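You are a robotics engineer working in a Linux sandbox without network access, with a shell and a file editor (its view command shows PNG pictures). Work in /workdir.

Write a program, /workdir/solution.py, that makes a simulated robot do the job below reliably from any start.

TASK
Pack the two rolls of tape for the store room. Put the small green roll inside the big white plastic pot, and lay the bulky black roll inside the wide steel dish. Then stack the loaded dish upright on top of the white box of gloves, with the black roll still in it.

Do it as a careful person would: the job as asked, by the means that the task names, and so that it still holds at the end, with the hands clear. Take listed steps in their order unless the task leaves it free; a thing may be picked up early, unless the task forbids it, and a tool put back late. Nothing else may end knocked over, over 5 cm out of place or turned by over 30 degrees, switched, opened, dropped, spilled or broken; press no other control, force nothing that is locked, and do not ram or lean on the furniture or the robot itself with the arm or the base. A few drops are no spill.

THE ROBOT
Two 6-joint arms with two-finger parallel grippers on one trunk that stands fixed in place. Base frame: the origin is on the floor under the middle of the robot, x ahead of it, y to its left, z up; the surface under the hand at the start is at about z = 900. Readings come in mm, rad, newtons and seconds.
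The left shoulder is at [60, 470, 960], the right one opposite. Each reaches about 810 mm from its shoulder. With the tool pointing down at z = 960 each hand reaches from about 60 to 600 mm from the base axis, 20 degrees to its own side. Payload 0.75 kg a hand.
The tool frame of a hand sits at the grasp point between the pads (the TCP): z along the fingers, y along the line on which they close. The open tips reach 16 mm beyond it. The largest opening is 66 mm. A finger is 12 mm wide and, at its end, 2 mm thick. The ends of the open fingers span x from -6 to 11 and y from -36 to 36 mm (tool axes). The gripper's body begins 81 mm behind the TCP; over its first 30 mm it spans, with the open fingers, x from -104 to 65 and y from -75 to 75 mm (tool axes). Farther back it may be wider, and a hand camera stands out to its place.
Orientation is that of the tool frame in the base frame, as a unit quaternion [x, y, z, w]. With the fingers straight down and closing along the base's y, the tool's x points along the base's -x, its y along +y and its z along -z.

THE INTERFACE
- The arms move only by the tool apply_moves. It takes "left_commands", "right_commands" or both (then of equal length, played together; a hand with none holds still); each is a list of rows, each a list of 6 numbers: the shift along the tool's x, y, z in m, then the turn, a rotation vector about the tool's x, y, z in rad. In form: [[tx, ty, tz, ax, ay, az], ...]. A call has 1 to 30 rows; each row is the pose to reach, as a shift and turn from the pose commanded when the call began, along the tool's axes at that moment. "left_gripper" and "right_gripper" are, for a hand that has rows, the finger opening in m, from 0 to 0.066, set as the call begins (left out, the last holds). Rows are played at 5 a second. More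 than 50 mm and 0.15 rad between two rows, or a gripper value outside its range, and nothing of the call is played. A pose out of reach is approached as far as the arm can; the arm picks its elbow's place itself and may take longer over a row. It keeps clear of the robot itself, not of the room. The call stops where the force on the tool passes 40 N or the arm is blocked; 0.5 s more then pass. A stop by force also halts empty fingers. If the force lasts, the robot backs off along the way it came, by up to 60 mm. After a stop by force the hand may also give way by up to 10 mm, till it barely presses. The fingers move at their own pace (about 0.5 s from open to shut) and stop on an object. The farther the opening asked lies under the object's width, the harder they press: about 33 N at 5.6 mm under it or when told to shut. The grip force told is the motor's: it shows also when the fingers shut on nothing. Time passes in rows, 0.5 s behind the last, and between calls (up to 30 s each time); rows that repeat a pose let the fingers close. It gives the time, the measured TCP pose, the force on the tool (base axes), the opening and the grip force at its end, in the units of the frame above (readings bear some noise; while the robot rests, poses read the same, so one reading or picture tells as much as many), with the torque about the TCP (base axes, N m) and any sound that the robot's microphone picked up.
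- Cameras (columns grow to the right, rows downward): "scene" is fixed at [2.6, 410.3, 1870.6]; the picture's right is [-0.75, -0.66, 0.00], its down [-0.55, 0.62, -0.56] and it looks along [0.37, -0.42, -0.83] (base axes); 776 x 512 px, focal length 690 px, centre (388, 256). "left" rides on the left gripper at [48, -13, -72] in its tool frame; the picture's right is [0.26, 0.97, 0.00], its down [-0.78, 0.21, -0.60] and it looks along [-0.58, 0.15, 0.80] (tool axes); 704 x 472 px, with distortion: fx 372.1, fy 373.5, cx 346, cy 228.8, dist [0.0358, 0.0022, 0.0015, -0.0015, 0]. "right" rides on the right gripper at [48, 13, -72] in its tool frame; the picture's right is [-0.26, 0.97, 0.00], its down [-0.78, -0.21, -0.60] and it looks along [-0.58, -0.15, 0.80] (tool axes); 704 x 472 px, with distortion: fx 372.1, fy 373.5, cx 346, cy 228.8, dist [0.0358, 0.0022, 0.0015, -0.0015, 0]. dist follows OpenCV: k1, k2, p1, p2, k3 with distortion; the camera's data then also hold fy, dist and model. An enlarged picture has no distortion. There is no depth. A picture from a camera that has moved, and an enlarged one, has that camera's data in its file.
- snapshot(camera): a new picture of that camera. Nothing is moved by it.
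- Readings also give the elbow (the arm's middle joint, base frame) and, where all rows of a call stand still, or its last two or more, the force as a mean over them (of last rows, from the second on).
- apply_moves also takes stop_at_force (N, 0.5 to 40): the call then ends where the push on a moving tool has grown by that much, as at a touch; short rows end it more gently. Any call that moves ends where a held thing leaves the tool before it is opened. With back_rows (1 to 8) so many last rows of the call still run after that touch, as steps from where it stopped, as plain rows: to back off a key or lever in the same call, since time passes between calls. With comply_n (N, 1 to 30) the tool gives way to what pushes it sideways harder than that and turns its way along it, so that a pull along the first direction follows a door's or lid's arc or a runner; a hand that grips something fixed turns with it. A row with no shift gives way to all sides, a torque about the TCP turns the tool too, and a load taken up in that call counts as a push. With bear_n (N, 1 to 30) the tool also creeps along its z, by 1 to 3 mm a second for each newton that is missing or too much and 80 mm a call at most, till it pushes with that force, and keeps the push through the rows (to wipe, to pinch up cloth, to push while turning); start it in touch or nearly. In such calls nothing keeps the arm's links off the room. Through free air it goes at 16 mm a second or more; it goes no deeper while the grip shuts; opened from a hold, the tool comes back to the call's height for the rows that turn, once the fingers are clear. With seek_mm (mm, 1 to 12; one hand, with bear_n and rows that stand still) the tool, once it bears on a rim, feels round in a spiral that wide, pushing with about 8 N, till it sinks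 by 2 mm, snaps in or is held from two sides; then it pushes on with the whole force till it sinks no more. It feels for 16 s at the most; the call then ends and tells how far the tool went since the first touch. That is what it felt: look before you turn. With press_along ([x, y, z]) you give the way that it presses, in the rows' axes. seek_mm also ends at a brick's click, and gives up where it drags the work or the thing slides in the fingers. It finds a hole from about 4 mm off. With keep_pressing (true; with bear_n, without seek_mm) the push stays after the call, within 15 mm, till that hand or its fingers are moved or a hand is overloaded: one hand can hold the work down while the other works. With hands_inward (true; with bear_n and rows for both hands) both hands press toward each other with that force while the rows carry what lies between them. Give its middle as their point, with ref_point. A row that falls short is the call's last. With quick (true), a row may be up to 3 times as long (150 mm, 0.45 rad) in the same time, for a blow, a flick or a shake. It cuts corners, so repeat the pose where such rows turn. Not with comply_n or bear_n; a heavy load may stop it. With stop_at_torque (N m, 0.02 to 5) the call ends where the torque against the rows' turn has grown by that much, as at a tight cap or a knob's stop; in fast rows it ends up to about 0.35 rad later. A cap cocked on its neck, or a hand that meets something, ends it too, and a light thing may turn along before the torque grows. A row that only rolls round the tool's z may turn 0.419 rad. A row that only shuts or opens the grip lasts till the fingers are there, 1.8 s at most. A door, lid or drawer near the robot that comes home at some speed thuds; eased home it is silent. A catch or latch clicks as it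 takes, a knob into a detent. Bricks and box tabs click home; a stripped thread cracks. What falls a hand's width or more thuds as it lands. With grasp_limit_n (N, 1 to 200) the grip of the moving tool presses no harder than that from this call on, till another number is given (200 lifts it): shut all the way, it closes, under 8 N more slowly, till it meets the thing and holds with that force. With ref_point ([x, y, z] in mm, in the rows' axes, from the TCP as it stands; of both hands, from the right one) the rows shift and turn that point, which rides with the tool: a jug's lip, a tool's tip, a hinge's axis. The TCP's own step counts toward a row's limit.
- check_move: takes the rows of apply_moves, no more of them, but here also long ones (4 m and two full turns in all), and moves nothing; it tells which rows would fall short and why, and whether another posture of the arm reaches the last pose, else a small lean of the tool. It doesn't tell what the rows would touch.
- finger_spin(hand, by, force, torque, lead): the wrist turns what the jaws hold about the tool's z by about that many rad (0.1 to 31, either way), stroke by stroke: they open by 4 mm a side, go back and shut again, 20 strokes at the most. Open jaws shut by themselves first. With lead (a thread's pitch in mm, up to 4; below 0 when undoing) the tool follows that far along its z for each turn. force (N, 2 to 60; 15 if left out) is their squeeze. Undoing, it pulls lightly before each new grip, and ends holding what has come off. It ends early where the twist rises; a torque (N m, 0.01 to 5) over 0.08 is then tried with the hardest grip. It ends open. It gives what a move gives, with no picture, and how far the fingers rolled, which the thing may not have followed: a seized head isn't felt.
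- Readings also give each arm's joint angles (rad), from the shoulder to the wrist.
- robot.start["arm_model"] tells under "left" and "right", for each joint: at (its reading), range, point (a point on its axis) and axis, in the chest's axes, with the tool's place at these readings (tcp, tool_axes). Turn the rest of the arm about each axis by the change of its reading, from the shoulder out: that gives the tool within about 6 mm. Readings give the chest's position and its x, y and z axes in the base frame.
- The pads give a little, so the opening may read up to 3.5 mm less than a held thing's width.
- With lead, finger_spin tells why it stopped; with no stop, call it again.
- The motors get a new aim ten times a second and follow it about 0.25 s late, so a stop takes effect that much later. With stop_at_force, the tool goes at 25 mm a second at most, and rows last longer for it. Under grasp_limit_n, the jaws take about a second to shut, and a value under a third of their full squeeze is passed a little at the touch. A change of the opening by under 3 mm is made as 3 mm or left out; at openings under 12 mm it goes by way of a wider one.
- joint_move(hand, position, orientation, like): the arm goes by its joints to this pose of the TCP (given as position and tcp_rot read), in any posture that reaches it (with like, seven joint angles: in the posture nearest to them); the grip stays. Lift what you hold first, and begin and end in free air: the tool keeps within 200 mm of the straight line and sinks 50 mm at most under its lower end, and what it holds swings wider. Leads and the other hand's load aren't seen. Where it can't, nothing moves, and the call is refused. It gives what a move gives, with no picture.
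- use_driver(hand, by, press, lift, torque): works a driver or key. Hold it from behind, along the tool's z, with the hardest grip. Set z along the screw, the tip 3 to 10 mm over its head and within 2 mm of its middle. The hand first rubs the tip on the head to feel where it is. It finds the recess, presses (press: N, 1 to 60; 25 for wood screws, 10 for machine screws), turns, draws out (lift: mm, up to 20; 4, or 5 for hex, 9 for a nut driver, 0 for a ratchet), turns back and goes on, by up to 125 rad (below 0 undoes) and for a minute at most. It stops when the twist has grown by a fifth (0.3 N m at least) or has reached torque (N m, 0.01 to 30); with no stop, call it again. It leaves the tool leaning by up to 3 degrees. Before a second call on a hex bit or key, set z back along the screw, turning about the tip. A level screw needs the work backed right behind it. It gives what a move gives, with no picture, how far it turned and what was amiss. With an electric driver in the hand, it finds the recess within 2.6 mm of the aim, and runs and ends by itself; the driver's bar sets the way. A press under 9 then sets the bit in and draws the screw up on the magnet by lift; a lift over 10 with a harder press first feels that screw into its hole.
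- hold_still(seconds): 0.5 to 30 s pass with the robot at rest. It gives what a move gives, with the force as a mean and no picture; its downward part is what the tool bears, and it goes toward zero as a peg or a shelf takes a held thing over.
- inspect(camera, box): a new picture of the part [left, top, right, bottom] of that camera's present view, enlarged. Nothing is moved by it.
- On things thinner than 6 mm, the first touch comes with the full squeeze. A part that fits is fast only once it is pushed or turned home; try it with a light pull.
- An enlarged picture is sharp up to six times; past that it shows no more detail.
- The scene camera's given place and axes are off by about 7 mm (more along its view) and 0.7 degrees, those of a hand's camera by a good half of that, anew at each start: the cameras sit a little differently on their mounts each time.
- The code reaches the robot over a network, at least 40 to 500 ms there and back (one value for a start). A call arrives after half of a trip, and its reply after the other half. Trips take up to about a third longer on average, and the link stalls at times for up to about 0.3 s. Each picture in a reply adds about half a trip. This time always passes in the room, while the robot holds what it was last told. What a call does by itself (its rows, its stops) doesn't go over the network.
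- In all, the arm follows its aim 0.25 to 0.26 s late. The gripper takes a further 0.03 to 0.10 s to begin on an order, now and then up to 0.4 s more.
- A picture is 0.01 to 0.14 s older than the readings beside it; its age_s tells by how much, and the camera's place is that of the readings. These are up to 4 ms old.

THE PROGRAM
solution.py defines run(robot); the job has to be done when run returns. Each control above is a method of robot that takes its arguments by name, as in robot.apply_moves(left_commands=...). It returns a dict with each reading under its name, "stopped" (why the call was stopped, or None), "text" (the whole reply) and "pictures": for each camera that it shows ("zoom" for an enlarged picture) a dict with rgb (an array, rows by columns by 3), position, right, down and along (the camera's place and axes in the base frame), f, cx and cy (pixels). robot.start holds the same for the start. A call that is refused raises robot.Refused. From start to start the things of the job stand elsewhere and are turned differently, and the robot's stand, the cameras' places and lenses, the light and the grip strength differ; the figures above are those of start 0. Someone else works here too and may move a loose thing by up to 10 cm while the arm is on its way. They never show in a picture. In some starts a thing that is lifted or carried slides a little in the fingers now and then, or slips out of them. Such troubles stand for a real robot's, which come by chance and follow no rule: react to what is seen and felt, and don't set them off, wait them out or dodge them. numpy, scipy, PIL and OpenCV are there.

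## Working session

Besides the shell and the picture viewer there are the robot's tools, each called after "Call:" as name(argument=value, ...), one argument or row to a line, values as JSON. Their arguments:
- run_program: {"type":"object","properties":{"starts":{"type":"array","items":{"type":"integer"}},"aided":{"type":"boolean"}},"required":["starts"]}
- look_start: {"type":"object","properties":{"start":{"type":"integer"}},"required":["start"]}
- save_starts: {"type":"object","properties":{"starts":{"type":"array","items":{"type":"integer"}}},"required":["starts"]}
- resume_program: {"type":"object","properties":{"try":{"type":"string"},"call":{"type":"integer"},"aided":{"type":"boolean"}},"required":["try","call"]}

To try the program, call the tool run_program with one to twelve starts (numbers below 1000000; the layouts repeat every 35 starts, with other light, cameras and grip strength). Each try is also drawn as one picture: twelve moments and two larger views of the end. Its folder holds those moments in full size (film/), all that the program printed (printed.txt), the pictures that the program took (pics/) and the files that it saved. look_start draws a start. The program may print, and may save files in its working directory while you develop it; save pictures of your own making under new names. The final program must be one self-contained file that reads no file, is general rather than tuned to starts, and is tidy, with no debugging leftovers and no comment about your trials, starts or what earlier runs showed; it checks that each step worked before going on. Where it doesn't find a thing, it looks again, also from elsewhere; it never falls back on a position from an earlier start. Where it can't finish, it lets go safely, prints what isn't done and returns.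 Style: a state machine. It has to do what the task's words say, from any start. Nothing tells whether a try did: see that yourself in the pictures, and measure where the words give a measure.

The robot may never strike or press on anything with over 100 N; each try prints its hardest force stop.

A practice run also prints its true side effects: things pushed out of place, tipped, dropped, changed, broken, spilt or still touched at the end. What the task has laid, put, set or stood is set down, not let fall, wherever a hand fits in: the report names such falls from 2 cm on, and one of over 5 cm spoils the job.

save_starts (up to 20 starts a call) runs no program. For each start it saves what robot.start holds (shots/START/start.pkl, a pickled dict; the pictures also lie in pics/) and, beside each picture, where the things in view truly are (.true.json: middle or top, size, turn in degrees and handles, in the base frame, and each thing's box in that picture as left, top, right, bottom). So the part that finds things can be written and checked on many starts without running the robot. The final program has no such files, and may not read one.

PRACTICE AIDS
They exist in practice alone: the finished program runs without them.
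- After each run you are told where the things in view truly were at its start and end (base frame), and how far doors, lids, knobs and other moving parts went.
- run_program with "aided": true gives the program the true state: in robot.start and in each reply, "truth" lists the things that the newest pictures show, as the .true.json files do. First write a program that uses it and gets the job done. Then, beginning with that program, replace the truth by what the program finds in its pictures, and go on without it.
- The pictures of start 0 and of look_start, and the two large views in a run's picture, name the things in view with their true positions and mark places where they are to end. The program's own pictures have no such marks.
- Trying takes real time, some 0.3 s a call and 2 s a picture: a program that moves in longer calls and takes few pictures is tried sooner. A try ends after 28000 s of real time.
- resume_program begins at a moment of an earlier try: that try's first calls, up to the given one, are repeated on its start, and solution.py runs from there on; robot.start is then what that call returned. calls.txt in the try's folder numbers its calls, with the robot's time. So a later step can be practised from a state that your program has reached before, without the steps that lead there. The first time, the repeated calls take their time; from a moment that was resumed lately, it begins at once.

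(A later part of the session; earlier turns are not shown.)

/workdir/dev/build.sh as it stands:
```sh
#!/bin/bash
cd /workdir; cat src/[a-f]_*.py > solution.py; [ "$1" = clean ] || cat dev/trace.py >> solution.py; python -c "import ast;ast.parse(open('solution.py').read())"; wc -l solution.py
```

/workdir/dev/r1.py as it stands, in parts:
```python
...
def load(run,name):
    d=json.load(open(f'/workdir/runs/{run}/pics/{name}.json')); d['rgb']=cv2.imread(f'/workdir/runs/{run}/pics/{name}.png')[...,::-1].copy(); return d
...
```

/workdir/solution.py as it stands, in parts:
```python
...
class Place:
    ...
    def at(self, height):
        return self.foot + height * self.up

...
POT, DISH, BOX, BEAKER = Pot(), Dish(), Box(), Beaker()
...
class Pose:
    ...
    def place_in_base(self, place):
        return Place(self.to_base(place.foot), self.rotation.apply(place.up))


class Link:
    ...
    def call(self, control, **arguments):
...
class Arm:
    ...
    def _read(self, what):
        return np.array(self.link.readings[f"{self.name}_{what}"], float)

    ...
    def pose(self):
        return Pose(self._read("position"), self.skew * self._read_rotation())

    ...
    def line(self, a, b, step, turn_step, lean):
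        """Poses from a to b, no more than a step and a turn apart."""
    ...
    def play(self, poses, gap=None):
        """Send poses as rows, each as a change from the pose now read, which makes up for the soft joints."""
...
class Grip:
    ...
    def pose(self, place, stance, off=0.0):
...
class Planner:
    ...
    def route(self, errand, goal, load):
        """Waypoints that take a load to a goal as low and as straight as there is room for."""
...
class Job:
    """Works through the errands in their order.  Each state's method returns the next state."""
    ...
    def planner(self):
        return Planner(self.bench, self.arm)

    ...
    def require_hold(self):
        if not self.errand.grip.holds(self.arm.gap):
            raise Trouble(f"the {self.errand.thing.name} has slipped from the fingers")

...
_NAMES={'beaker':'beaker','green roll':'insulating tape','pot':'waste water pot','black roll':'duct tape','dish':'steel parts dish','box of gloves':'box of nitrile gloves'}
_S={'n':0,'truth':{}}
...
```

```bash
cd /workdir && grep -n "While stacking" -B14 runs/035_start4212/trace.txt | grep -v "zoom\|glass\|search\|hand \|confirm" | cut -c1-170; grep -n "While stacking" -B8 runs/028_start4229/trace.txt runs/036_start4224/trace.txt -h | grep -v "zoom\|glass\|search\|hand \|confirm"| cut -c1-170; python - <<'EOF'
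import json,glob
f=sorted(glob.glob('/workdir/shots/20011/pics/*scene.true.json')+glob.glob('/workdir/shots/20011/*scene*.true.json'))
print(f[:1]); d=json.load(open(f[0])); d=d if isinstance(d,list) else d.get('things',d)
print([t for t in d if 'dish' in t['name']][:2])
EOF
```

```text
86-   plan 27 Stance(azimuth=165, side=-1, pitch=-36)
89-   [131] last black roll [413.9 -54.2 918.8] tilt0.1 q1.00 o1.00 s0.65 d [ 0.7 -0.6 -0.7]
90-   feel False 966:0.8/6 957:-0.1/5 946:-2.7/5 939:-1.7/5 xy [0.1 1.4]
91-   gap 3.8 grip 22 [343.2 -38.  938.6]
92-   hold gap 4.2 [343.  -39.7 968.6]  
93-[140] t236 CARRY dish left Stance(azimuth=165, side=-1, pitch=-36)
94-   glance [ 0. 50. 30.]
95-   STOP stopped in row 4 (left hand): the held thing left the tool; the commanded pose is now the measured one
96:While stacking the loaded dish on the box of gloves: the left arm was stopped: stopped in row 4 (left hand): the held thing left the tool; the commanded pose is now th
--
119-   plan 28 Stance(azimuth=165, side=-1, pitch=-36)
122-   [177] last black roll [398.2 -50.3 919.3] tilt0.3 q0.99 o0.99 s0.65 d [ 0.8  0.3 -0.3]
123-   feel False 966:6.6/5 958:1.1/6 946:0.5/4 940:1.3/5 xy [-0.2  0. ]
124-   gap 2.4 grip 22 [327.3 -32.2 939.8]
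125-   hold gap 3.8 [326.4 -32.9 970.3]  
126-[184] t318 CARRY dish left Stance(azimuth=165, side=-1, pitch=-36)
127-   glance [ 0. 75. 30.]
128-   STOP stopped in row 4 (left hand): the held thing left the tool; the commanded pose is now the measured one
129:While stacking the loaded dish on the box of gloves: the left arm was stopped: stopped in row 4 (left hand): the held thing left the tool; the commanded pose is now t
76-   [128] last black roll [406.5 -10.5 914.4] tilt0.1 q1.00 o1.00 s0.41 d [ 0.1 -0.3  0.1]
77-   feel False 959:7.4/6 951:2.0/6 940:-1.2/5 933:0.3/6 xy [0.3 0.1]
78-   gap 5.1 grip 23 [337.1 -33.4 932.1]
79-   hold gap 5.5 [337.5 -32.1 967.7]  
80-[135] t235 CARRY dish right Stance(azimuth=195, side=-1, pitch=24)
81-   glance [-21.7  12.5   0. ]
82-   STOP stopped in row 5 (right hand): the held thing left the tool; the commanded pose is now the measured one
83:While stacking the loaded dish on the box of gloves: the right arm was stopped: stopped in row 5 (right hand): the held thing left the tool; the commanded pose is now 
--
91-   [127] last black roll [421.1 -68.9 920.6] tilt0.2 q1.00 o1.00 s0.53 d [ 0.1 -0.4  0.4]
92-   feel False 964:0.8/6 956:-1.4/5 944:0.2/5 938:-0.4/6 xy [-0.7  0.1]
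93-   gap 3.0 grip 33 [349.2 -63.6 936.2]
94-   hold gap 3.5 [347.2 -68.2 977.2]  
95-[134] t245 CARRY dish left Stance(azimuth=180, side=1, pitch=36)
96-   glance [25.  43.3  0. ]
97-   STOP stopped in row 5 (left hand): the held thing left the tool; the commanded pose is now the measured one
98:While stacking the loaded dish on the box of gloves: the left arm was stopped: stopped in row 5 (left hand): the held thing left the tool; the commanded pose is now th
['/workdir/shots/20011/pics/000_scene.true.json']
[{'name': 'parts dish', 'top': [313.0, -179.0, 914.0], 'size': [94.0, 94.0], 'yaw': 133.0}, {'name': 'steel parts dish', 'centre': [313.0, -179.0, 921.0], 'size': [150.0, 146.0, 42.0], 'yaw': 133.0, 'tilt': 0, 'foot_top_z': [900.0, 942.0], 'box': [360, 332, 437, 392]}]
```

```bash
cd /workdir && cat > dev/inj_watch.py <<'EOF'

# carry the dish in short calls and log how it sits in the hand
def _log(self,tag):
    self.link.call('snapshot',camera='scene'); a=self.arm; t=_S['truth'][_NAMES['dish']]; k=_S['truth'][_NAMES['black roll']]
    exp=a.pose.place_in_base(self.stance.held)
    print('   W',tag,a.pose.position,'gap %.1f grip %.0f'%(a.gap,a._read('grip_force')),'dish',t['centre'],'tilt',t['tilt'],'yaw',t['yaw'],'| off',np.array(t['centre'])-exp.at(21),'exp tilt %.1f'%exp.tilt,'| roll',np.array(k['centre'])-t['centre'],'F',a._read('ft_force'),'pot',_S['truth'][_NAMES['pot']]['centre'][:2])
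_oconv=Job.convey
def _conv(self,goal):
    e=self.errand
    if e.thing is not DISH: return _oconv(self,goal)
    w=self.planner.route(e,goal,self.load)
    print('   route',[p.position for p in w],'stance',self.stance)
    poses=[self.arm.pose]
    for t in w: poses+=self.arm.line(poses[-1],t,e.speed,5.0,e.may_lean)
    poses=poses[1:]+poses[-1:]
    _log(self,0)
    for i in range(0,len(poses),4):
        try: self.arm.play(poses[i:i+4])
        finally: _log(self,i+4)
    self.require_hold()
Job.convey=_conv
TRIES_FOR_AN_ERRAND=2
EOF
dev/build.sh && cat dev/inj_watch.py >> solution.py
```

```text
2118 solution.py
```

Call:
run_program(
  starts=[7011],
  aided=true,
)

```text
start 7011: the program ran to its end; ended at 242 s after 187 calls; force stops 0; side effects: none; picture: runs/055_start7011/film.png
truly, at the start (base frame, mm): insulating tape middle [432.0, 294.0, 909.0], turned -88.0 degrees; waste water pot middle [289.0, 177.0, 965.0], turned -149.0 degrees; duct tape middle [352.0, -286.0, 924.0], turned 92.0 degrees; parts dish top [303.0, -61.0, 914.0], turned -155.0 degrees; steel parts dish middle [303.0, -61.0, 921.0], turned -155.0 degrees; box of nitrile gloves middle [529.0, 56.0, 933.0], turned 92.0 degrees; absolute filter middle [545.0, -410.0, 950.0], turned -86.0 degrees; coarse filter middle [565.0, -505.0, 950.0], turned -99.0 degrees; clogged filter middle [570.0, -320.0, 950.0], turned -77.0 degrees; memory card middle [530.0, -230.0, 902.0], turned -78.0 degrees
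truly, at the end (base frame, mm): insulating tape middle [287.0, 160.0, 913.0], turned -120.0 degrees; waste water pot middle [289.0, 177.0, 965.0], turned -149.0 degrees; duct tape middle [533.0, 72.0, 1004.0], turned 87.0 degrees; parts dish top [535.0, 73.0, 980.0], turned 179.0 degrees; steel parts dish middle [535.0, 73.0, 987.0], turned 179.0 degrees; box of nitrile gloves middle [530.0, 55.0, 933.0], turned 92.0 degrees; absolute filter middle [545.0, -410.0, 950.0], turned -86.0 degrees; coarse filter middle [565.0, -505.0, 950.0], turned -99.0 degrees; weighing dish middle [530.0, 565.0, 912.0], turned -90.0 degrees; beaker middle [550.0, 350.0, 947.0], turned -90.0 degrees; salt pot middle [570.0, 460.0, 930.0], turned -90.0 degrees; clogged filter middle [570.0, -320.0, 950.0], turned -77.0 degrees; spare jar middle [430.0, 800.0, 939.0], turned -90.0 degrees; memory card middle [530.0, -230.0, 902.0], turned -78.0 degrees
truly, parts that move: cleaner spray trigger turns from 0 (shut) to 20 (open) degrees: -0 at the start, -0 to -0 on the way, -0 at the end; lab balance tare button slides from 0 (shut) to 2 (open) mm: -0 at the start, -0 to -0 on the way, -0 at the end; generator switch turns from -12 (shut) to 12 (open) degrees: -12 at the start, -12 to -12 on the way, -12 at the end; fan speed dial turns from -120 (shut) to 120 (open) degrees: -120 at the start, -120 to -120 on the way, -120 at the end; fan switch turns from -12 (shut) to 12 (open) degrees: -12 at the start, -12 to -12 on the way, -12 at the end; generator head turns from 0 (shut) to 100 (open) degrees: -0 at the start, -0 to -0 on the way, -0 at the end
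All done.
```

```bash
cd /workdir; grep "W \|route\|CARRY dish" runs/055_start7011/trace.txt | head -100; cat dev/inj_watch.py
```

```text
[8] t12 PREVIEW green roll left 
[60] t92 PREVIEW black roll right 
[110] t158 PREVIEW dish left 
[129] t189 CARRY dish left Stance(azimuth=120, side=-1, pitch=12)
   route [array([ 267. ,   -9.7, 1041.3]), array([ 389.9,   77.2, 1041.3]), array([ 512.7,  164.1, 1041.3])] stance Stance(azimuth=90, side=-1, pitch=12)
   W 0 [267.   -9.7 968.1] gap 2.9 grip 23 dish [309.0, -64.0, 960.0] tilt 4 yaw -152.0 | off [3.1 4.7 4.4] exp tilt 0.7 | roll [-1. -2. 17.] F [  2.8  -6.1 -12.5] pot [289.0, 177.0]
   W 4 [ 267.4  -13.4 1016.9] gap 2.9 grip 23 dish [308.0, -68.0, 1009.0] tilt 4 yaw -152.0 | off [1.5 4.3 4.3] exp tilt 0.4 | roll [ 0. -2. 17.] F [  0.8  -2.5 -15.2] pot [289.0, 177.0]
   W 8 [ 288.9    2.4 1046.9] gap 2.9 grip 23 dish [326.0, -55.0, 1038.0] tilt 5 yaw -155.0 | off [1.  3.4 3.2] exp tilt 0.4 | roll [ 0. -1. 17.] F [  7.8 -24.9   0. ] pot [289.0, 177.0]
   W 12 [ 334.8   37.4 1042. ] gap 2.9 grip 23 dish [366.0, -23.0, 1034.0] tilt 5 yaw -161.0 | off [1.6 3.7 4.8] exp tilt 1.2 | roll [ 0. -2. 17.] F [ 10.9 -21.3  -0.5] pot [289.0, 177.0]
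   W 16 [ 379.1   71.4 1041.5] gap 2.9 grip 23 dish [405.0, 7.0, 1035.0] tilt 6 yaw -166.0 | off [2.3 2.3 5.6] exp tilt 0.9 | roll [-1. -1. 17.] F [ 12.2 -16.   -1.3] pot [289.0, 177.0]
   W 20 [ 421.8  104.6 1048.3] gap 3.8 grip 23 dish [443.0, 37.0, 1035.0] tilt 1 yaw -170.0 | off [ 3.5  1.2 -2.8] exp tilt 0.9 | roll [-1. -3. 17.] F [ -6.3   4.2 -14.1] pot [289.0, 177.0]
   W 24 [ 467.3  133.8 1052.8] gap 3.8 grip 23 dish [482.0, 64.0, 1040.0] tilt 2 yaw -175.0 | off [ 3.8  0.4 -2.4] exp tilt 1.1 | roll [-2. -2. 17.] F [-17.5  12.6 -12.9] pot [289.0, 177.0]
   W 28 [ 512.1  163.8 1041.1] gap 3.8 grip 23 dish [520.0, 93.0, 1028.0] tilt 1 yaw 179.0 | off [ 3.9 -0.1 -1.8] exp tilt 0.3 | roll [-2. -3. 17.] F [-20.3  10.2 -12. ] pot [289.0, 177.0]
   W 32 [ 512.9  163.3 1041. ] gap 3.8 grip 23 dish [521.0, 93.0, 1028.0] tilt 1 yaw 179.0 | off [ 4.2  0.5 -1.7] exp tilt 0.3 | roll [-2. -3. 17.] F [-20.3   9.8 -11.9] pot [289.0, 177.0]
   route [array([ 512.9,  163.3, 1041.3]), array([ 519.1,  152.9, 1041.3]), array([ 525.2,  142.4, 1041.3])] stance Stance(azimuth=90, side=-1, pitch=12)
   W 0 [ 512.9  163.3 1041. ] gap 3.8 grip 23 dish [521.0, 93.0, 1028.0] tilt 1 yaw 179.0 | off [ 4.2  0.5 -1.7] exp tilt 0.3 | roll [-2. -3. 17.] F [-20.3   9.8 -11.9] pot [289.0, 177.0]
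   W 4 [ 526.6  143.2 1041.3] gap 3.8 grip 23 dish [534.0, 73.0, 1028.0] tilt 0 yaw 179.0 | off [ 3.4  0.4 -1.4] exp tilt 0.4 | roll [-2. -3. 17.] F [-22.2  12.8 -14.1] pot [289.0, 177.0]

# carry the dish in short calls and log how it sits in the hand
def _log(self,tag):
    self.link.call('snapshot',camera='scene'); a=self.arm; t=_S['truth'][_NAMES['dish']]; k=_S['truth'][_NAMES['black roll']]
    exp=a.pose.place_in_base(self.stance.held)
    print('   W',tag,a.pose.position,'gap %.1f grip %.0f'%(a.gap,a._read('grip_force')),'dish',t['centre'],'tilt',t['tilt'],'yaw',t['yaw'],'| off',np.array(t['centre'])-exp.at(21),'exp tilt %.1f'%exp.tilt,'| roll',np.array(k['centre'])-t['centre'],'F',a._read('ft_force'),'pot',_S['truth'][_NAMES['pot']]['centre'][:2])
_oconv=Job.convey
def _conv(self,goal):
    e=self.errand
    if e.thing is not DISH: return _oconv(self,goal)
    w=self.planner.route(e,goal,self.load)
    print('   route',[p.position for p in w],'stance',self.stance)
    poses=[self.arm.pose]
    for t in w: poses+=self.arm.line(poses[-1],t,e.speed,5.0,e.may_lean)
    poses=poses[1:]+poses[-1:]
    _log(self,0)
    for i in range(0,len(poses),4):
        try: self.arm.play(poses[i:i+4])
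        finally: _log(self,i+4)
    self.require_hold()
Job.convey=_conv
TRIES_FOR_AN_ERRAND=2
```

```bash
cd /workdir; wc -l src/*.py; cat src/e_plan.py
```

```text
   60 src/a_head.py
  585 src/b_vision.py
  278 src/c_arm.py
  235 src/d_bench.py
  403 src/e_plan.py
  460 src/f_job.py
 2021 total


# ----------------------------------------------------------------------------------- errands

AZIMUTHS = range(0, 360, 15)
PITCHES = (0, -12, 12, -24, 24, -36, 36, -46, 46)


@dataclass(frozen=True)
class Stance:
    """Where on a round wall the hand stands, which finger is outside, and how it leans along the wall.

    Once the thing is held, its place in the tool frame tells how the hand has to stand.
    """
    azimuth: float
    side: int
    pitch: float
    held: Place = None


@dataclass(frozen=True)
class Grip:
    """A pinch on the wall of a round thing, with one finger inside and one outside."""
    radius: float
    height: float
    depth: float
    flare: float
    slope: float
    wall: float
    entry_gap: float
    release_gap: float
    shallowing: float = 0.0

    def shallows(self, stance):
        """How much less deep a leaning finger goes, since its broad side would wedge in a narrow bore."""
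        return min(self.shallowing * max(stance.pitch, -0.3 * stance.pitch), 10)

    def rotation(self, stance):
        outward, flare = heading(stance.azimuth), np.radians(self.flare)
        along = -np.cos(flare) * UP - np.sin(flare) * outward
        across = stance.side * (np.cos(flare) * outward - np.sin(flare) * UP)
        upright = Rot.from_matrix(np.column_stack([np.cross(across, along), across, along]))
        return upright * Rot.from_euler("y", stance.pitch, degrees=True)

    def back(self, stance):
        """The direction in which the fingers slide off the wall."""
        return unit(UP + np.tan(np.radians(self.slope)) * heading(stance.azimuth))

    def pose(self, place, stance, off=0.0):
        tilt = turn_onto(UP, place.up)
        rotation = tilt * self.rotation(stance)
        if stance.held:
            rotation = turn_onto(rotation.apply(stance.held.up), place.up) * rotation
            return Pose(place.foot - rotation.apply(stance.held.foot), rotation)
        pinch = self.radius * heading(stance.azimuth) + self.height * UP
        pinch += (off + self.shallows(stance)) * self.back(stance)
        return Pose(place.foot + tilt.apply(pinch) - rotation.apply(TIP - self.depth / 2 * UP), rotation)

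    def holds(self, gap):
        return 0.5 * self.wall < gap < self.wall + 9


class Errand:
    """Taking a thing to a target and leaving it there.

    The landmark is what the hand looks at first.  The leeway is how far from its noted place the
    loaded hand may see the target.  The descent lists the heights over the final pose that the
    hand feels its way through.
    """
    may_lean, speed, weight = False, 18.0, 0.0

    def stances(self, picked):
        return [replace(picked, azimuth=azimuth) for azimuth in AZIMUTHS]

    def pose(self, arm, target, stance, height):
        return self.grip.pose(Place(target.foot + (self.rest + height) * UP, UP), stance)

    def drawback(self, arm, target, stance):
        return 0.0

    def way_out(self, arm, target, stance):
        return [arm.pose.moved(self.grip.back(stance) * (self.grip.depth + 30))]

    def roll_cost(self, degrees):
        return 0.03 * abs(degrees) + (0.0 if self.may_lean else 0.8) * max(abs(degrees) - 90, 0)

    def spots(self, origin, picked):
        """The drawback, the place and the stance for each way of setting the thing down where it came from."""
        shifts = [np.zeros(3)] + [r * s for r in (40, 80) for s in SPOKES[::9] if origin.foot[2] < BENCH_Z + 30]
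        stances = [replace(picked, azimuth=picked.azimuth + turn) for turn in AZIMUTHS[::2]]
        return [(0.5 * np.linalg.norm(shift), Place(origin.foot + shift, UP), stance)
                for shift in shifts for stance in stances]

    def picked_at(self, bench, place):
        """Make use of the close look that the hand has had at the thing."""

    def arrived(self, touched, left):
        return touched and left < self.early

    def left_at(self, bench, place):
        """Note where the carried things should be after they were let go."""
        for shape in self.carried:
            bench.places[shape] = place if shape is self.thing else place.moved(DISH.floor * UP)

    def delivered(self, bench):
        self.left_at(bench, Place(bench.places[self.target].foot + self.rest * UP, UP))


class GreenIntoPot(Errand):
    """The hand goes in till its body is just over the rim, which is as deep as it fits."""
    words = "putting the green roll inside the pot"
    thing, target, carried, landmark = GREEN, POT, (GREEN,), GREEN
    may_lean, leeway = True, 45
    grip = Grip(radius=24.2, height=12.5, depth=13, flare=0, slope=0, wall=13.4, entry_gap=38, release_gap=21)
    hover, descent, early = 125, (112, 102, 92, 82, 60, 40, 24, 14, 8, 4, 0), 12

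    def stances(self, picked):
        return [replace(picked, azimuth=azimuth, pitch=pitch)
                for azimuth in AZIMUTHS for pitch in (0, -7, 7, -14, 14, -22, 22)]

    def pose(self, arm, target, stance, height):
        rotation = self.grip.rotation(stance)
        depth = rotation.apply(np.vstack([RAIL, CAMERA_BLOCK]))[:, 2].min()
        level = target.foot[2] + POT.height + 1.5 - depth + height
        middle = np.array([TIP[0], -9.0 * stance.side, np.interp(height, (0, 100), (-15, 12))])

        def centred(rotation):
            return Pose(np.append((target.foot - rotation.apply(middle))[:2], level), rotation)

        return centred(arm.within_reach(centred(rotation)).rotation if height else rotation)

    def drawback(self, arm, target, stance):
        """A leaning hand cannot go as deep as an upright one."""
        return 1.5 * (self.pose(arm, target, stance, 0).position[2] - target.foot[2] - 60.5)

    def way_out(self, arm, target, stance):
        return [self.pose(arm, target, stance, height) for height in (20, 50, 85, self.hover)]

    def picked_at(self, bench, place):
        """The roll tells how high the bench is to this hand."""
        bench.places[POT] = bench.places[POT].standing_at(np.clip(place.foot[2], BENCH_Z - 5, BENCH_Z + 8))

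    def arrived(self, touched, left):
        return left < self.early

    def delivered(self, bench):
        """The pot hides the roll from the scene camera, so its place is not noted."""

    def seems_done(self, bench):
        return False


class BlackIntoDish(Errand):
    """Towards the end of the arm's reach the roll is tipped a little, and lands on its near edge."""
    words = "laying the black roll inside the dish"
    thing, target, carried, landmark = BLACK, DISH, (BLACK,), DISH
    rest, weight, leeway = DISH.floor, 2.0, 16
    grip = Grip(radius=47.7, height=32.0, depth=32, flare=0, slope=0, wall=18.9, entry_gap=40, release_gap=28,
                shallowing=0.3)
    hover, descent, early = 66, (50, 40, 31, 25, 19, 14, 10, 7, 4, 1, -2, -5, -8, -11, -14), 17

    def _tip(self, arm, target, stance, height):
        slack = arm.slack(super().pose(arm, target, stance, max(height, 10)), most_roll=np.inf)
        return np.clip((19 - slack) / 1.3, 0, 20)

    def pose(self, arm, target, stance, height):
        tip = self._tip(arm, target, stance, height)
        foot = target.foot + (self.rest + height + BLACK.radius * np.sin(np.radians(tip))) * UP
        return self.grip.pose(Place(foot, arm.leaned(Rot.identity(), foot, tip).apply(UP)), stance)

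    def drawback(self, arm, target, stance):
        return 0.12 * self._tip(arm, target, stance, 0) ** 2

    def seems_done(self, bench):
        return bench.dish_loaded

    def is_done(self, bench):
        if not bench.dish_loaded:
            return False
        roll, dish = bench.places[BLACK], bench.places[DISH]
        return roll.tilt < 8 and np.linalg.norm(roll.foot - dish.at(DISH.floor)) < 11


class DishOntoBox(Errand):
    """The hand flares out more than the wall does, which makes up for the sag of the loaded dish."""
    words = "stacking the loaded dish on the box of gloves"
    thing, target, carried, landmark = DISH, BOX, (DISH, BLACK), BOX
    rest, weight, speed, leeway = BOX.height, 4.5, 14.0, 26
    grip = Grip(radius=69.5, height=30.2, depth=25, flare=26, slope=23, wall=2.4, entry_gap=14, release_gap=15)
    hover, descent, early = 42, (33, 26, 20, 15, 11, 8, 5, 2, -1, -4, -7, -10, -13, -16, -19, -22), 21

    def pose(self, arm, target, stance, height):
        """The dish lands on its far side first, and at the end of the arm's reach it goes a little nearer."""
        strain = np.clip((18 - arm.slack(super().pose(arm, target, stance, self.hover))) / 7, 0, 1)
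        corner = np.sign(target.rotation.inv().apply(arm.shoulder - target.foot)) * (20, 6, 0)
        pose = super().pose(arm, target.moved(strain * target.rotation.apply(corner)), stance, height)
        dip = np.interp(height, (15, self.hover), (5, 0)) * np.cross(heading(stance.azimuth), UP)
        return Pose(pose.position, Rot.from_rotvec(dip, degrees=True) * pose.rotation)

    def picked_at(self, bench, place):
        """A picture tells the height of the box only roughly, but it stands on the bench."""
        box = bench.places[BOX]
        bench.places[BOX] = box.standing_at(np.clip(box.foot[2], BENCH_Z - 4, BENCH_Z + 4))

    def seems_done(self, bench):
        return bench.on_box(bench.places[DISH])

    def is_done(self, bench):
        return bench.dish_loaded and bench.places[DISH].tilt < 6 and bench.on_box(bench.places[DISH], 42, 24, 15)


class PotAside(Errand):
    """A pot that leaves the hand no room at a thing is set back where it first stood, or a little beside that.

    This is done only once, and without turning the pot.
    """
    words = "setting the pot aside"
    thing, target, carried = POT, POT, (POT,)
    rest, weight, hover = 0.0, 1.0, 45
    grip = Grip(radius=60.3, height=118.0, depth=24, flare=3.5, slope=3.5, wall=2.0, entry_gap=26, release_gap=16)

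    def __init__(self):
        self.crowded = self.home = None

    def may_free(self, bench, shape):
        self.crowded = bench.places[shape].foot
        return (self.home is None and POT in bench.places
                and apart(bench.places[POT].foot, self.crowded) < POT.radius + shape.radius + 57)

    def stances(self, picked):
        return [picked]

    def picked_at(self, bench, place):
        shift = (bench.first_seen.get(POT, place).foot - place.foot) * (1, 1, 0)
        self.home = place.foot + shift * (np.linalg.norm(shift) > 25)

    def spots(self, origin, picked):
        feet = [self.home + distance * spoke for distance in (0, 18, 35) for spoke in SPOKES[::6]]
        return [(3 * max(190 - apart(foot, self.crowded), 0) + apart(foot, self.home), Place(foot, UP), picked)
                for foot in feet]


# ---------------------------------------------------------------------------------- planning

CRAMPED, IMPOSSIBLE = 110.0, 1000.0
SIGHT = unit(np.array([-0.32, 0.0, 0.95]))


def cheapest(options):
    return min(options, key=lambda option: option[0])


class Planner:
    """Chooses poses and routes of one arm by their cost in reach and in room."""

    def __init__(self, bench, arm):
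        self.bench, self.arm = bench, arm

    def strain(self, pose):
        slack = self.arm.slack(pose)
        return 0.11 * np.clip(25 - slack, 0, 40) ** 2 + 0.7 * np.clip(16 - slack, 0, 16) ** 2 + IMPOSSIBLE * (slack < 0)

    def cost(self, poses, points, known):
        total = 0.0
        for pose in poses:
            outline = pose.to_base(points)
            clear = min(room(outline, known).min(), pose.to_base(BODY)[:, 2].min() - BENCH_Z)
            nearby = self.bench.clutter[apart(self.bench.clutter, pose.position) < 200]
            total += (self.strain(pose) + 0.06 * max(30 - clear, 0) ** 2 + IMPOSSIBLE * (clear < 0)
                      + 0.12 * max(20 - room(outline, self.bench.glass).min(), 0) ** 2
                      + 0.15 * np.maximum(20 - room(outline, nearby), 0).sum())
        return total

    def placings(self, errand, picked, load=np.zeros((0, 3))):
        """The cost, the stance and the hand's roll for each way of leaving a thing that was picked in a stance."""
        target = self.bench.places[errand.target]
        points = np.vstack([hand_points(errand.grip.release_gap), load])
        known = self.bench.columns(without=(errand.target, errand.thing, BLACK))

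        def option(stance):
            low = errand.pose(self.arm, target, stance, 0)
            if self.arm.slack(low) < 0:
                return 3 * IMPOSSIBLE, stance, 0.0
            high = errand.pose(self.arm, target, stance, errand.hover)
            cost = self.cost([low, high], points, known) + errand.drawback(self.arm, target, stance)
            return cost, stance, self.arm.roll(low)

        return [option(stance) for stance in errand.stances(picked)]

    def placing(self, errand, picked, load):
        """The cost and the stance for leaving what the hand holds."""
        now = self.arm.roll(self.arm.pose)
        return cheapest((cost + errand.roll_cost(roll - now), stance)
                        for cost, stance, roll in self.placings(errand, picked, load))

    def picking(self, errand):
        """The cost of an errand, the stance for picking its thing and the stance for leaving it."""
        grip, place = errand.grip, self.bench.places[errand.thing]
        nested = errand.thing in (BLACK, DISH) and self.bench.dish_loaded
        known = self.bench.columns(without=(BLACK, DISH) if nested else (errand.thing,))
        narrow, wide = hand_points(grip.entry_gap), hand_points(OPEN)

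        def option(stance):
            low, hover = grip.pose(place, stance), grip.pose(place, stance, grip.depth + 30)
            if self.arm.slack(low) < 0:
                return 3 * IMPOSSIBLE, stance, 0.0
            higher = self.arm.within_reach(hover.moved(60 * UP))
            cost = self.cost([low], narrow, known) + self.cost([hover, higher], wide, known)
            likeness = sum(max(1 - low.turn_to(failed) / 50 - apart(low.position, failed.position) / 80, 0)
                           for failed in self.bench.failed_grasps)
            poor_view = max(-24 - stance.pitch, 0) * (stance.side == self.arm.side)
            cost += 0.012 * stance.pitch ** 2 + 2 * grip.shallows(stance) + 1.2 * poor_view + 50 * likeness
            return cost, stance, self.arm.roll(low)

        best = (np.inf, None, None)
        for pitch, side in product(PITCHES, (1, -1)):
            picks = [option(Stance(azimuth, side, pitch)) for azimuth in AZIMUTHS]
            price, stance, _ = cheapest(picks)
            if price < best[0]:
                pairs = product(picks, self.placings(errand, stance))
                best = cheapest([best, *((a[0] + b[0] + errand.roll_cost(b[2] - a[2]), a[1], b[1]) for a, b in pairs)])
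        return best

    def viewpoints(self, shape, like):
        """Poses from which the hand's camera has a clear view of a thing, first those turned like a given one."""
        top = self.bench.places[shape].at(shape.height)
        known = self.bench.columns(without=(BLACK, DISH, BOX) if shape in (BLACK, DISH, BOX) else (shape,))
        upright = turn_onto(like.apply(UP), -UP) * like

        def option(turn, lean):
            rotation = self.arm.leaned(yaw(turn) * upright, top, lean)
            sight = rotation.apply(SIGHT)
            pose = Pose(top - sight * max(175, (CRUISE_Z - top[2]) / max(-sight[2], 0.4)), rotation)
            ray = np.linspace(top, pose.to_base(self.arm.camera.origin), 12)[2:]
            return (self.cost([pose], BODY, known) + np.maximum(30 - room(ray, known), 0).max()
                    + 0.05 * abs(turn) + 0.15 * lean + 0.4 * max(angle_between(sight, -UP) - 20, 0)), pose

        options = [cheapest(option(turn, lean) for lean in range(0, 50, 8)) for turn in range(-135, 181, 45)]
        return [pose for cost, pose in sorted(options, key=lambda option: option[0]) if cost < IMPOSSIBLE]

    def glance(self, errand, stance, load, view, share):
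        """A pose near the hover from which a share of the target shows, in a view masked like the present one."""
        target, here = self.bench.places[errand.target], self.arm.pose
        hover = errand.pose(self.arm, target, stance, errand.hover)
        outline = target.to_base(np.vstack([edge.points for edge in errand.target.edges(1000 * UP)]))
        points, known = np.vstack([hand_points(errand.grip.wall), load]), self.bench.columns()

        def option(shift):
            pose = hover.moved(shift)
            shown = view.sees(view.project(here.to_base(pose.to_tool(outline)))).mean()
            return 140 * max(share - shown, 0) + 0.1 * np.linalg.norm(shift) + self.cost([pose], points, known), pose

        asides = [np.zeros(3)] + [distance * s for distance in (25, 50, 75, 105) for s in SPOKES[::6]]
        return cheapest(option(aside + rise * UP) for aside in asides for rise in (0, 30))[1]

    def route(self, errand, goal, load):
        """Waypoints that take a load to a goal as low and as straight as there is room for."""
        start, points = self.arm.pose, np.vstack([hand_points(errand.grip.wall), load])
        known = self.bench.columns(without=(errand.thing,))
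        middle = self.arm.between(start, goal, 2, errand.may_lean)[0]
        aside = np.cross(UP, heading(bearing(goal.position - start.position)))

        def reachable(pose):
            return self.arm.within_reach(pose) if errand.may_lean else pose

        options = []
        for rise, detour, stay_high in product((0, 30, 60, 90, 120), (0, -70, 70, -140, 140), (False, True)):
            height = max(start.position[2], goal.position[2]) + rise
            bias = 0.25 * rise + 0.06 * abs(detour)
            if (stay_high and not rise) or (options and bias > min(option[0] for option in options)):
                continue
            waypoints = [reachable(p.raised_to(height)) for p in (start, middle.moved(detour * aside), goal)]
            waypoints = waypoints[:2 + stay_high] + [goal]
            poses = [p for a, b in zip([start] + waypoints, waypoints)
                     for p in self.arm.line(a, b, 25.0, 20.0, errand.may_lean)]
            options.append((0.3 * self.cost(poses, points, known) + bias, waypoints))
        cost, waypoints = cheapest(options)
        if cost > IMPOSSIBLE:
            raise Trouble(f"there is no free way for the {errand.thing.name}")
        return waypoints

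    def free_spot(self, errand, origin, picked, load):
        """A place at or near the origin where a load can be set down, and the stance for that."""
        points, known = np.vstack([hand_points(errand.grip.release_gap), load]), self.bench.columns()
        known, here = known[known[:, 3] > origin.foot[2] + 12], self.arm.pose

        def option(drawback, spot, stance):
            low, high = (errand.grip.pose(spot.moved(height * UP), stance) for height in (0, 45))
            way = [] if errand.may_lean else self.arm.between(here, high.raised_to(here.position[2]), 8, lean=False)
            effort = 0.3 * sum(map(self.strain, way)) + errand.roll_cost(self.arm.roll(low) - self.arm.roll(here))
            towards_edge = max(min(origin.foot[0], 320) - spot.foot[0], 0)
            return self.cost([low, high], points, known) + effort + drawback + 2 * towards_edge, spot, stance

        return cheapest(option(*way) for way in errand.spots(origin, picked))[1:]

    def parking(self):
        """A pose beside the work area where the arm hides least from the scene camera."""
        def option(swing):
            turn = yaw(self.arm.side * swing)
            pose = Pose(self.arm.shoulder + turn.apply([240.0, 0, 200]), turn * DOWN)
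            return self.bench.hidden_by(self.arm, pose) + swing / 2000, pose

        return cheapest(option(swing) for swing in (0, 40, 80, 110))[1]
```

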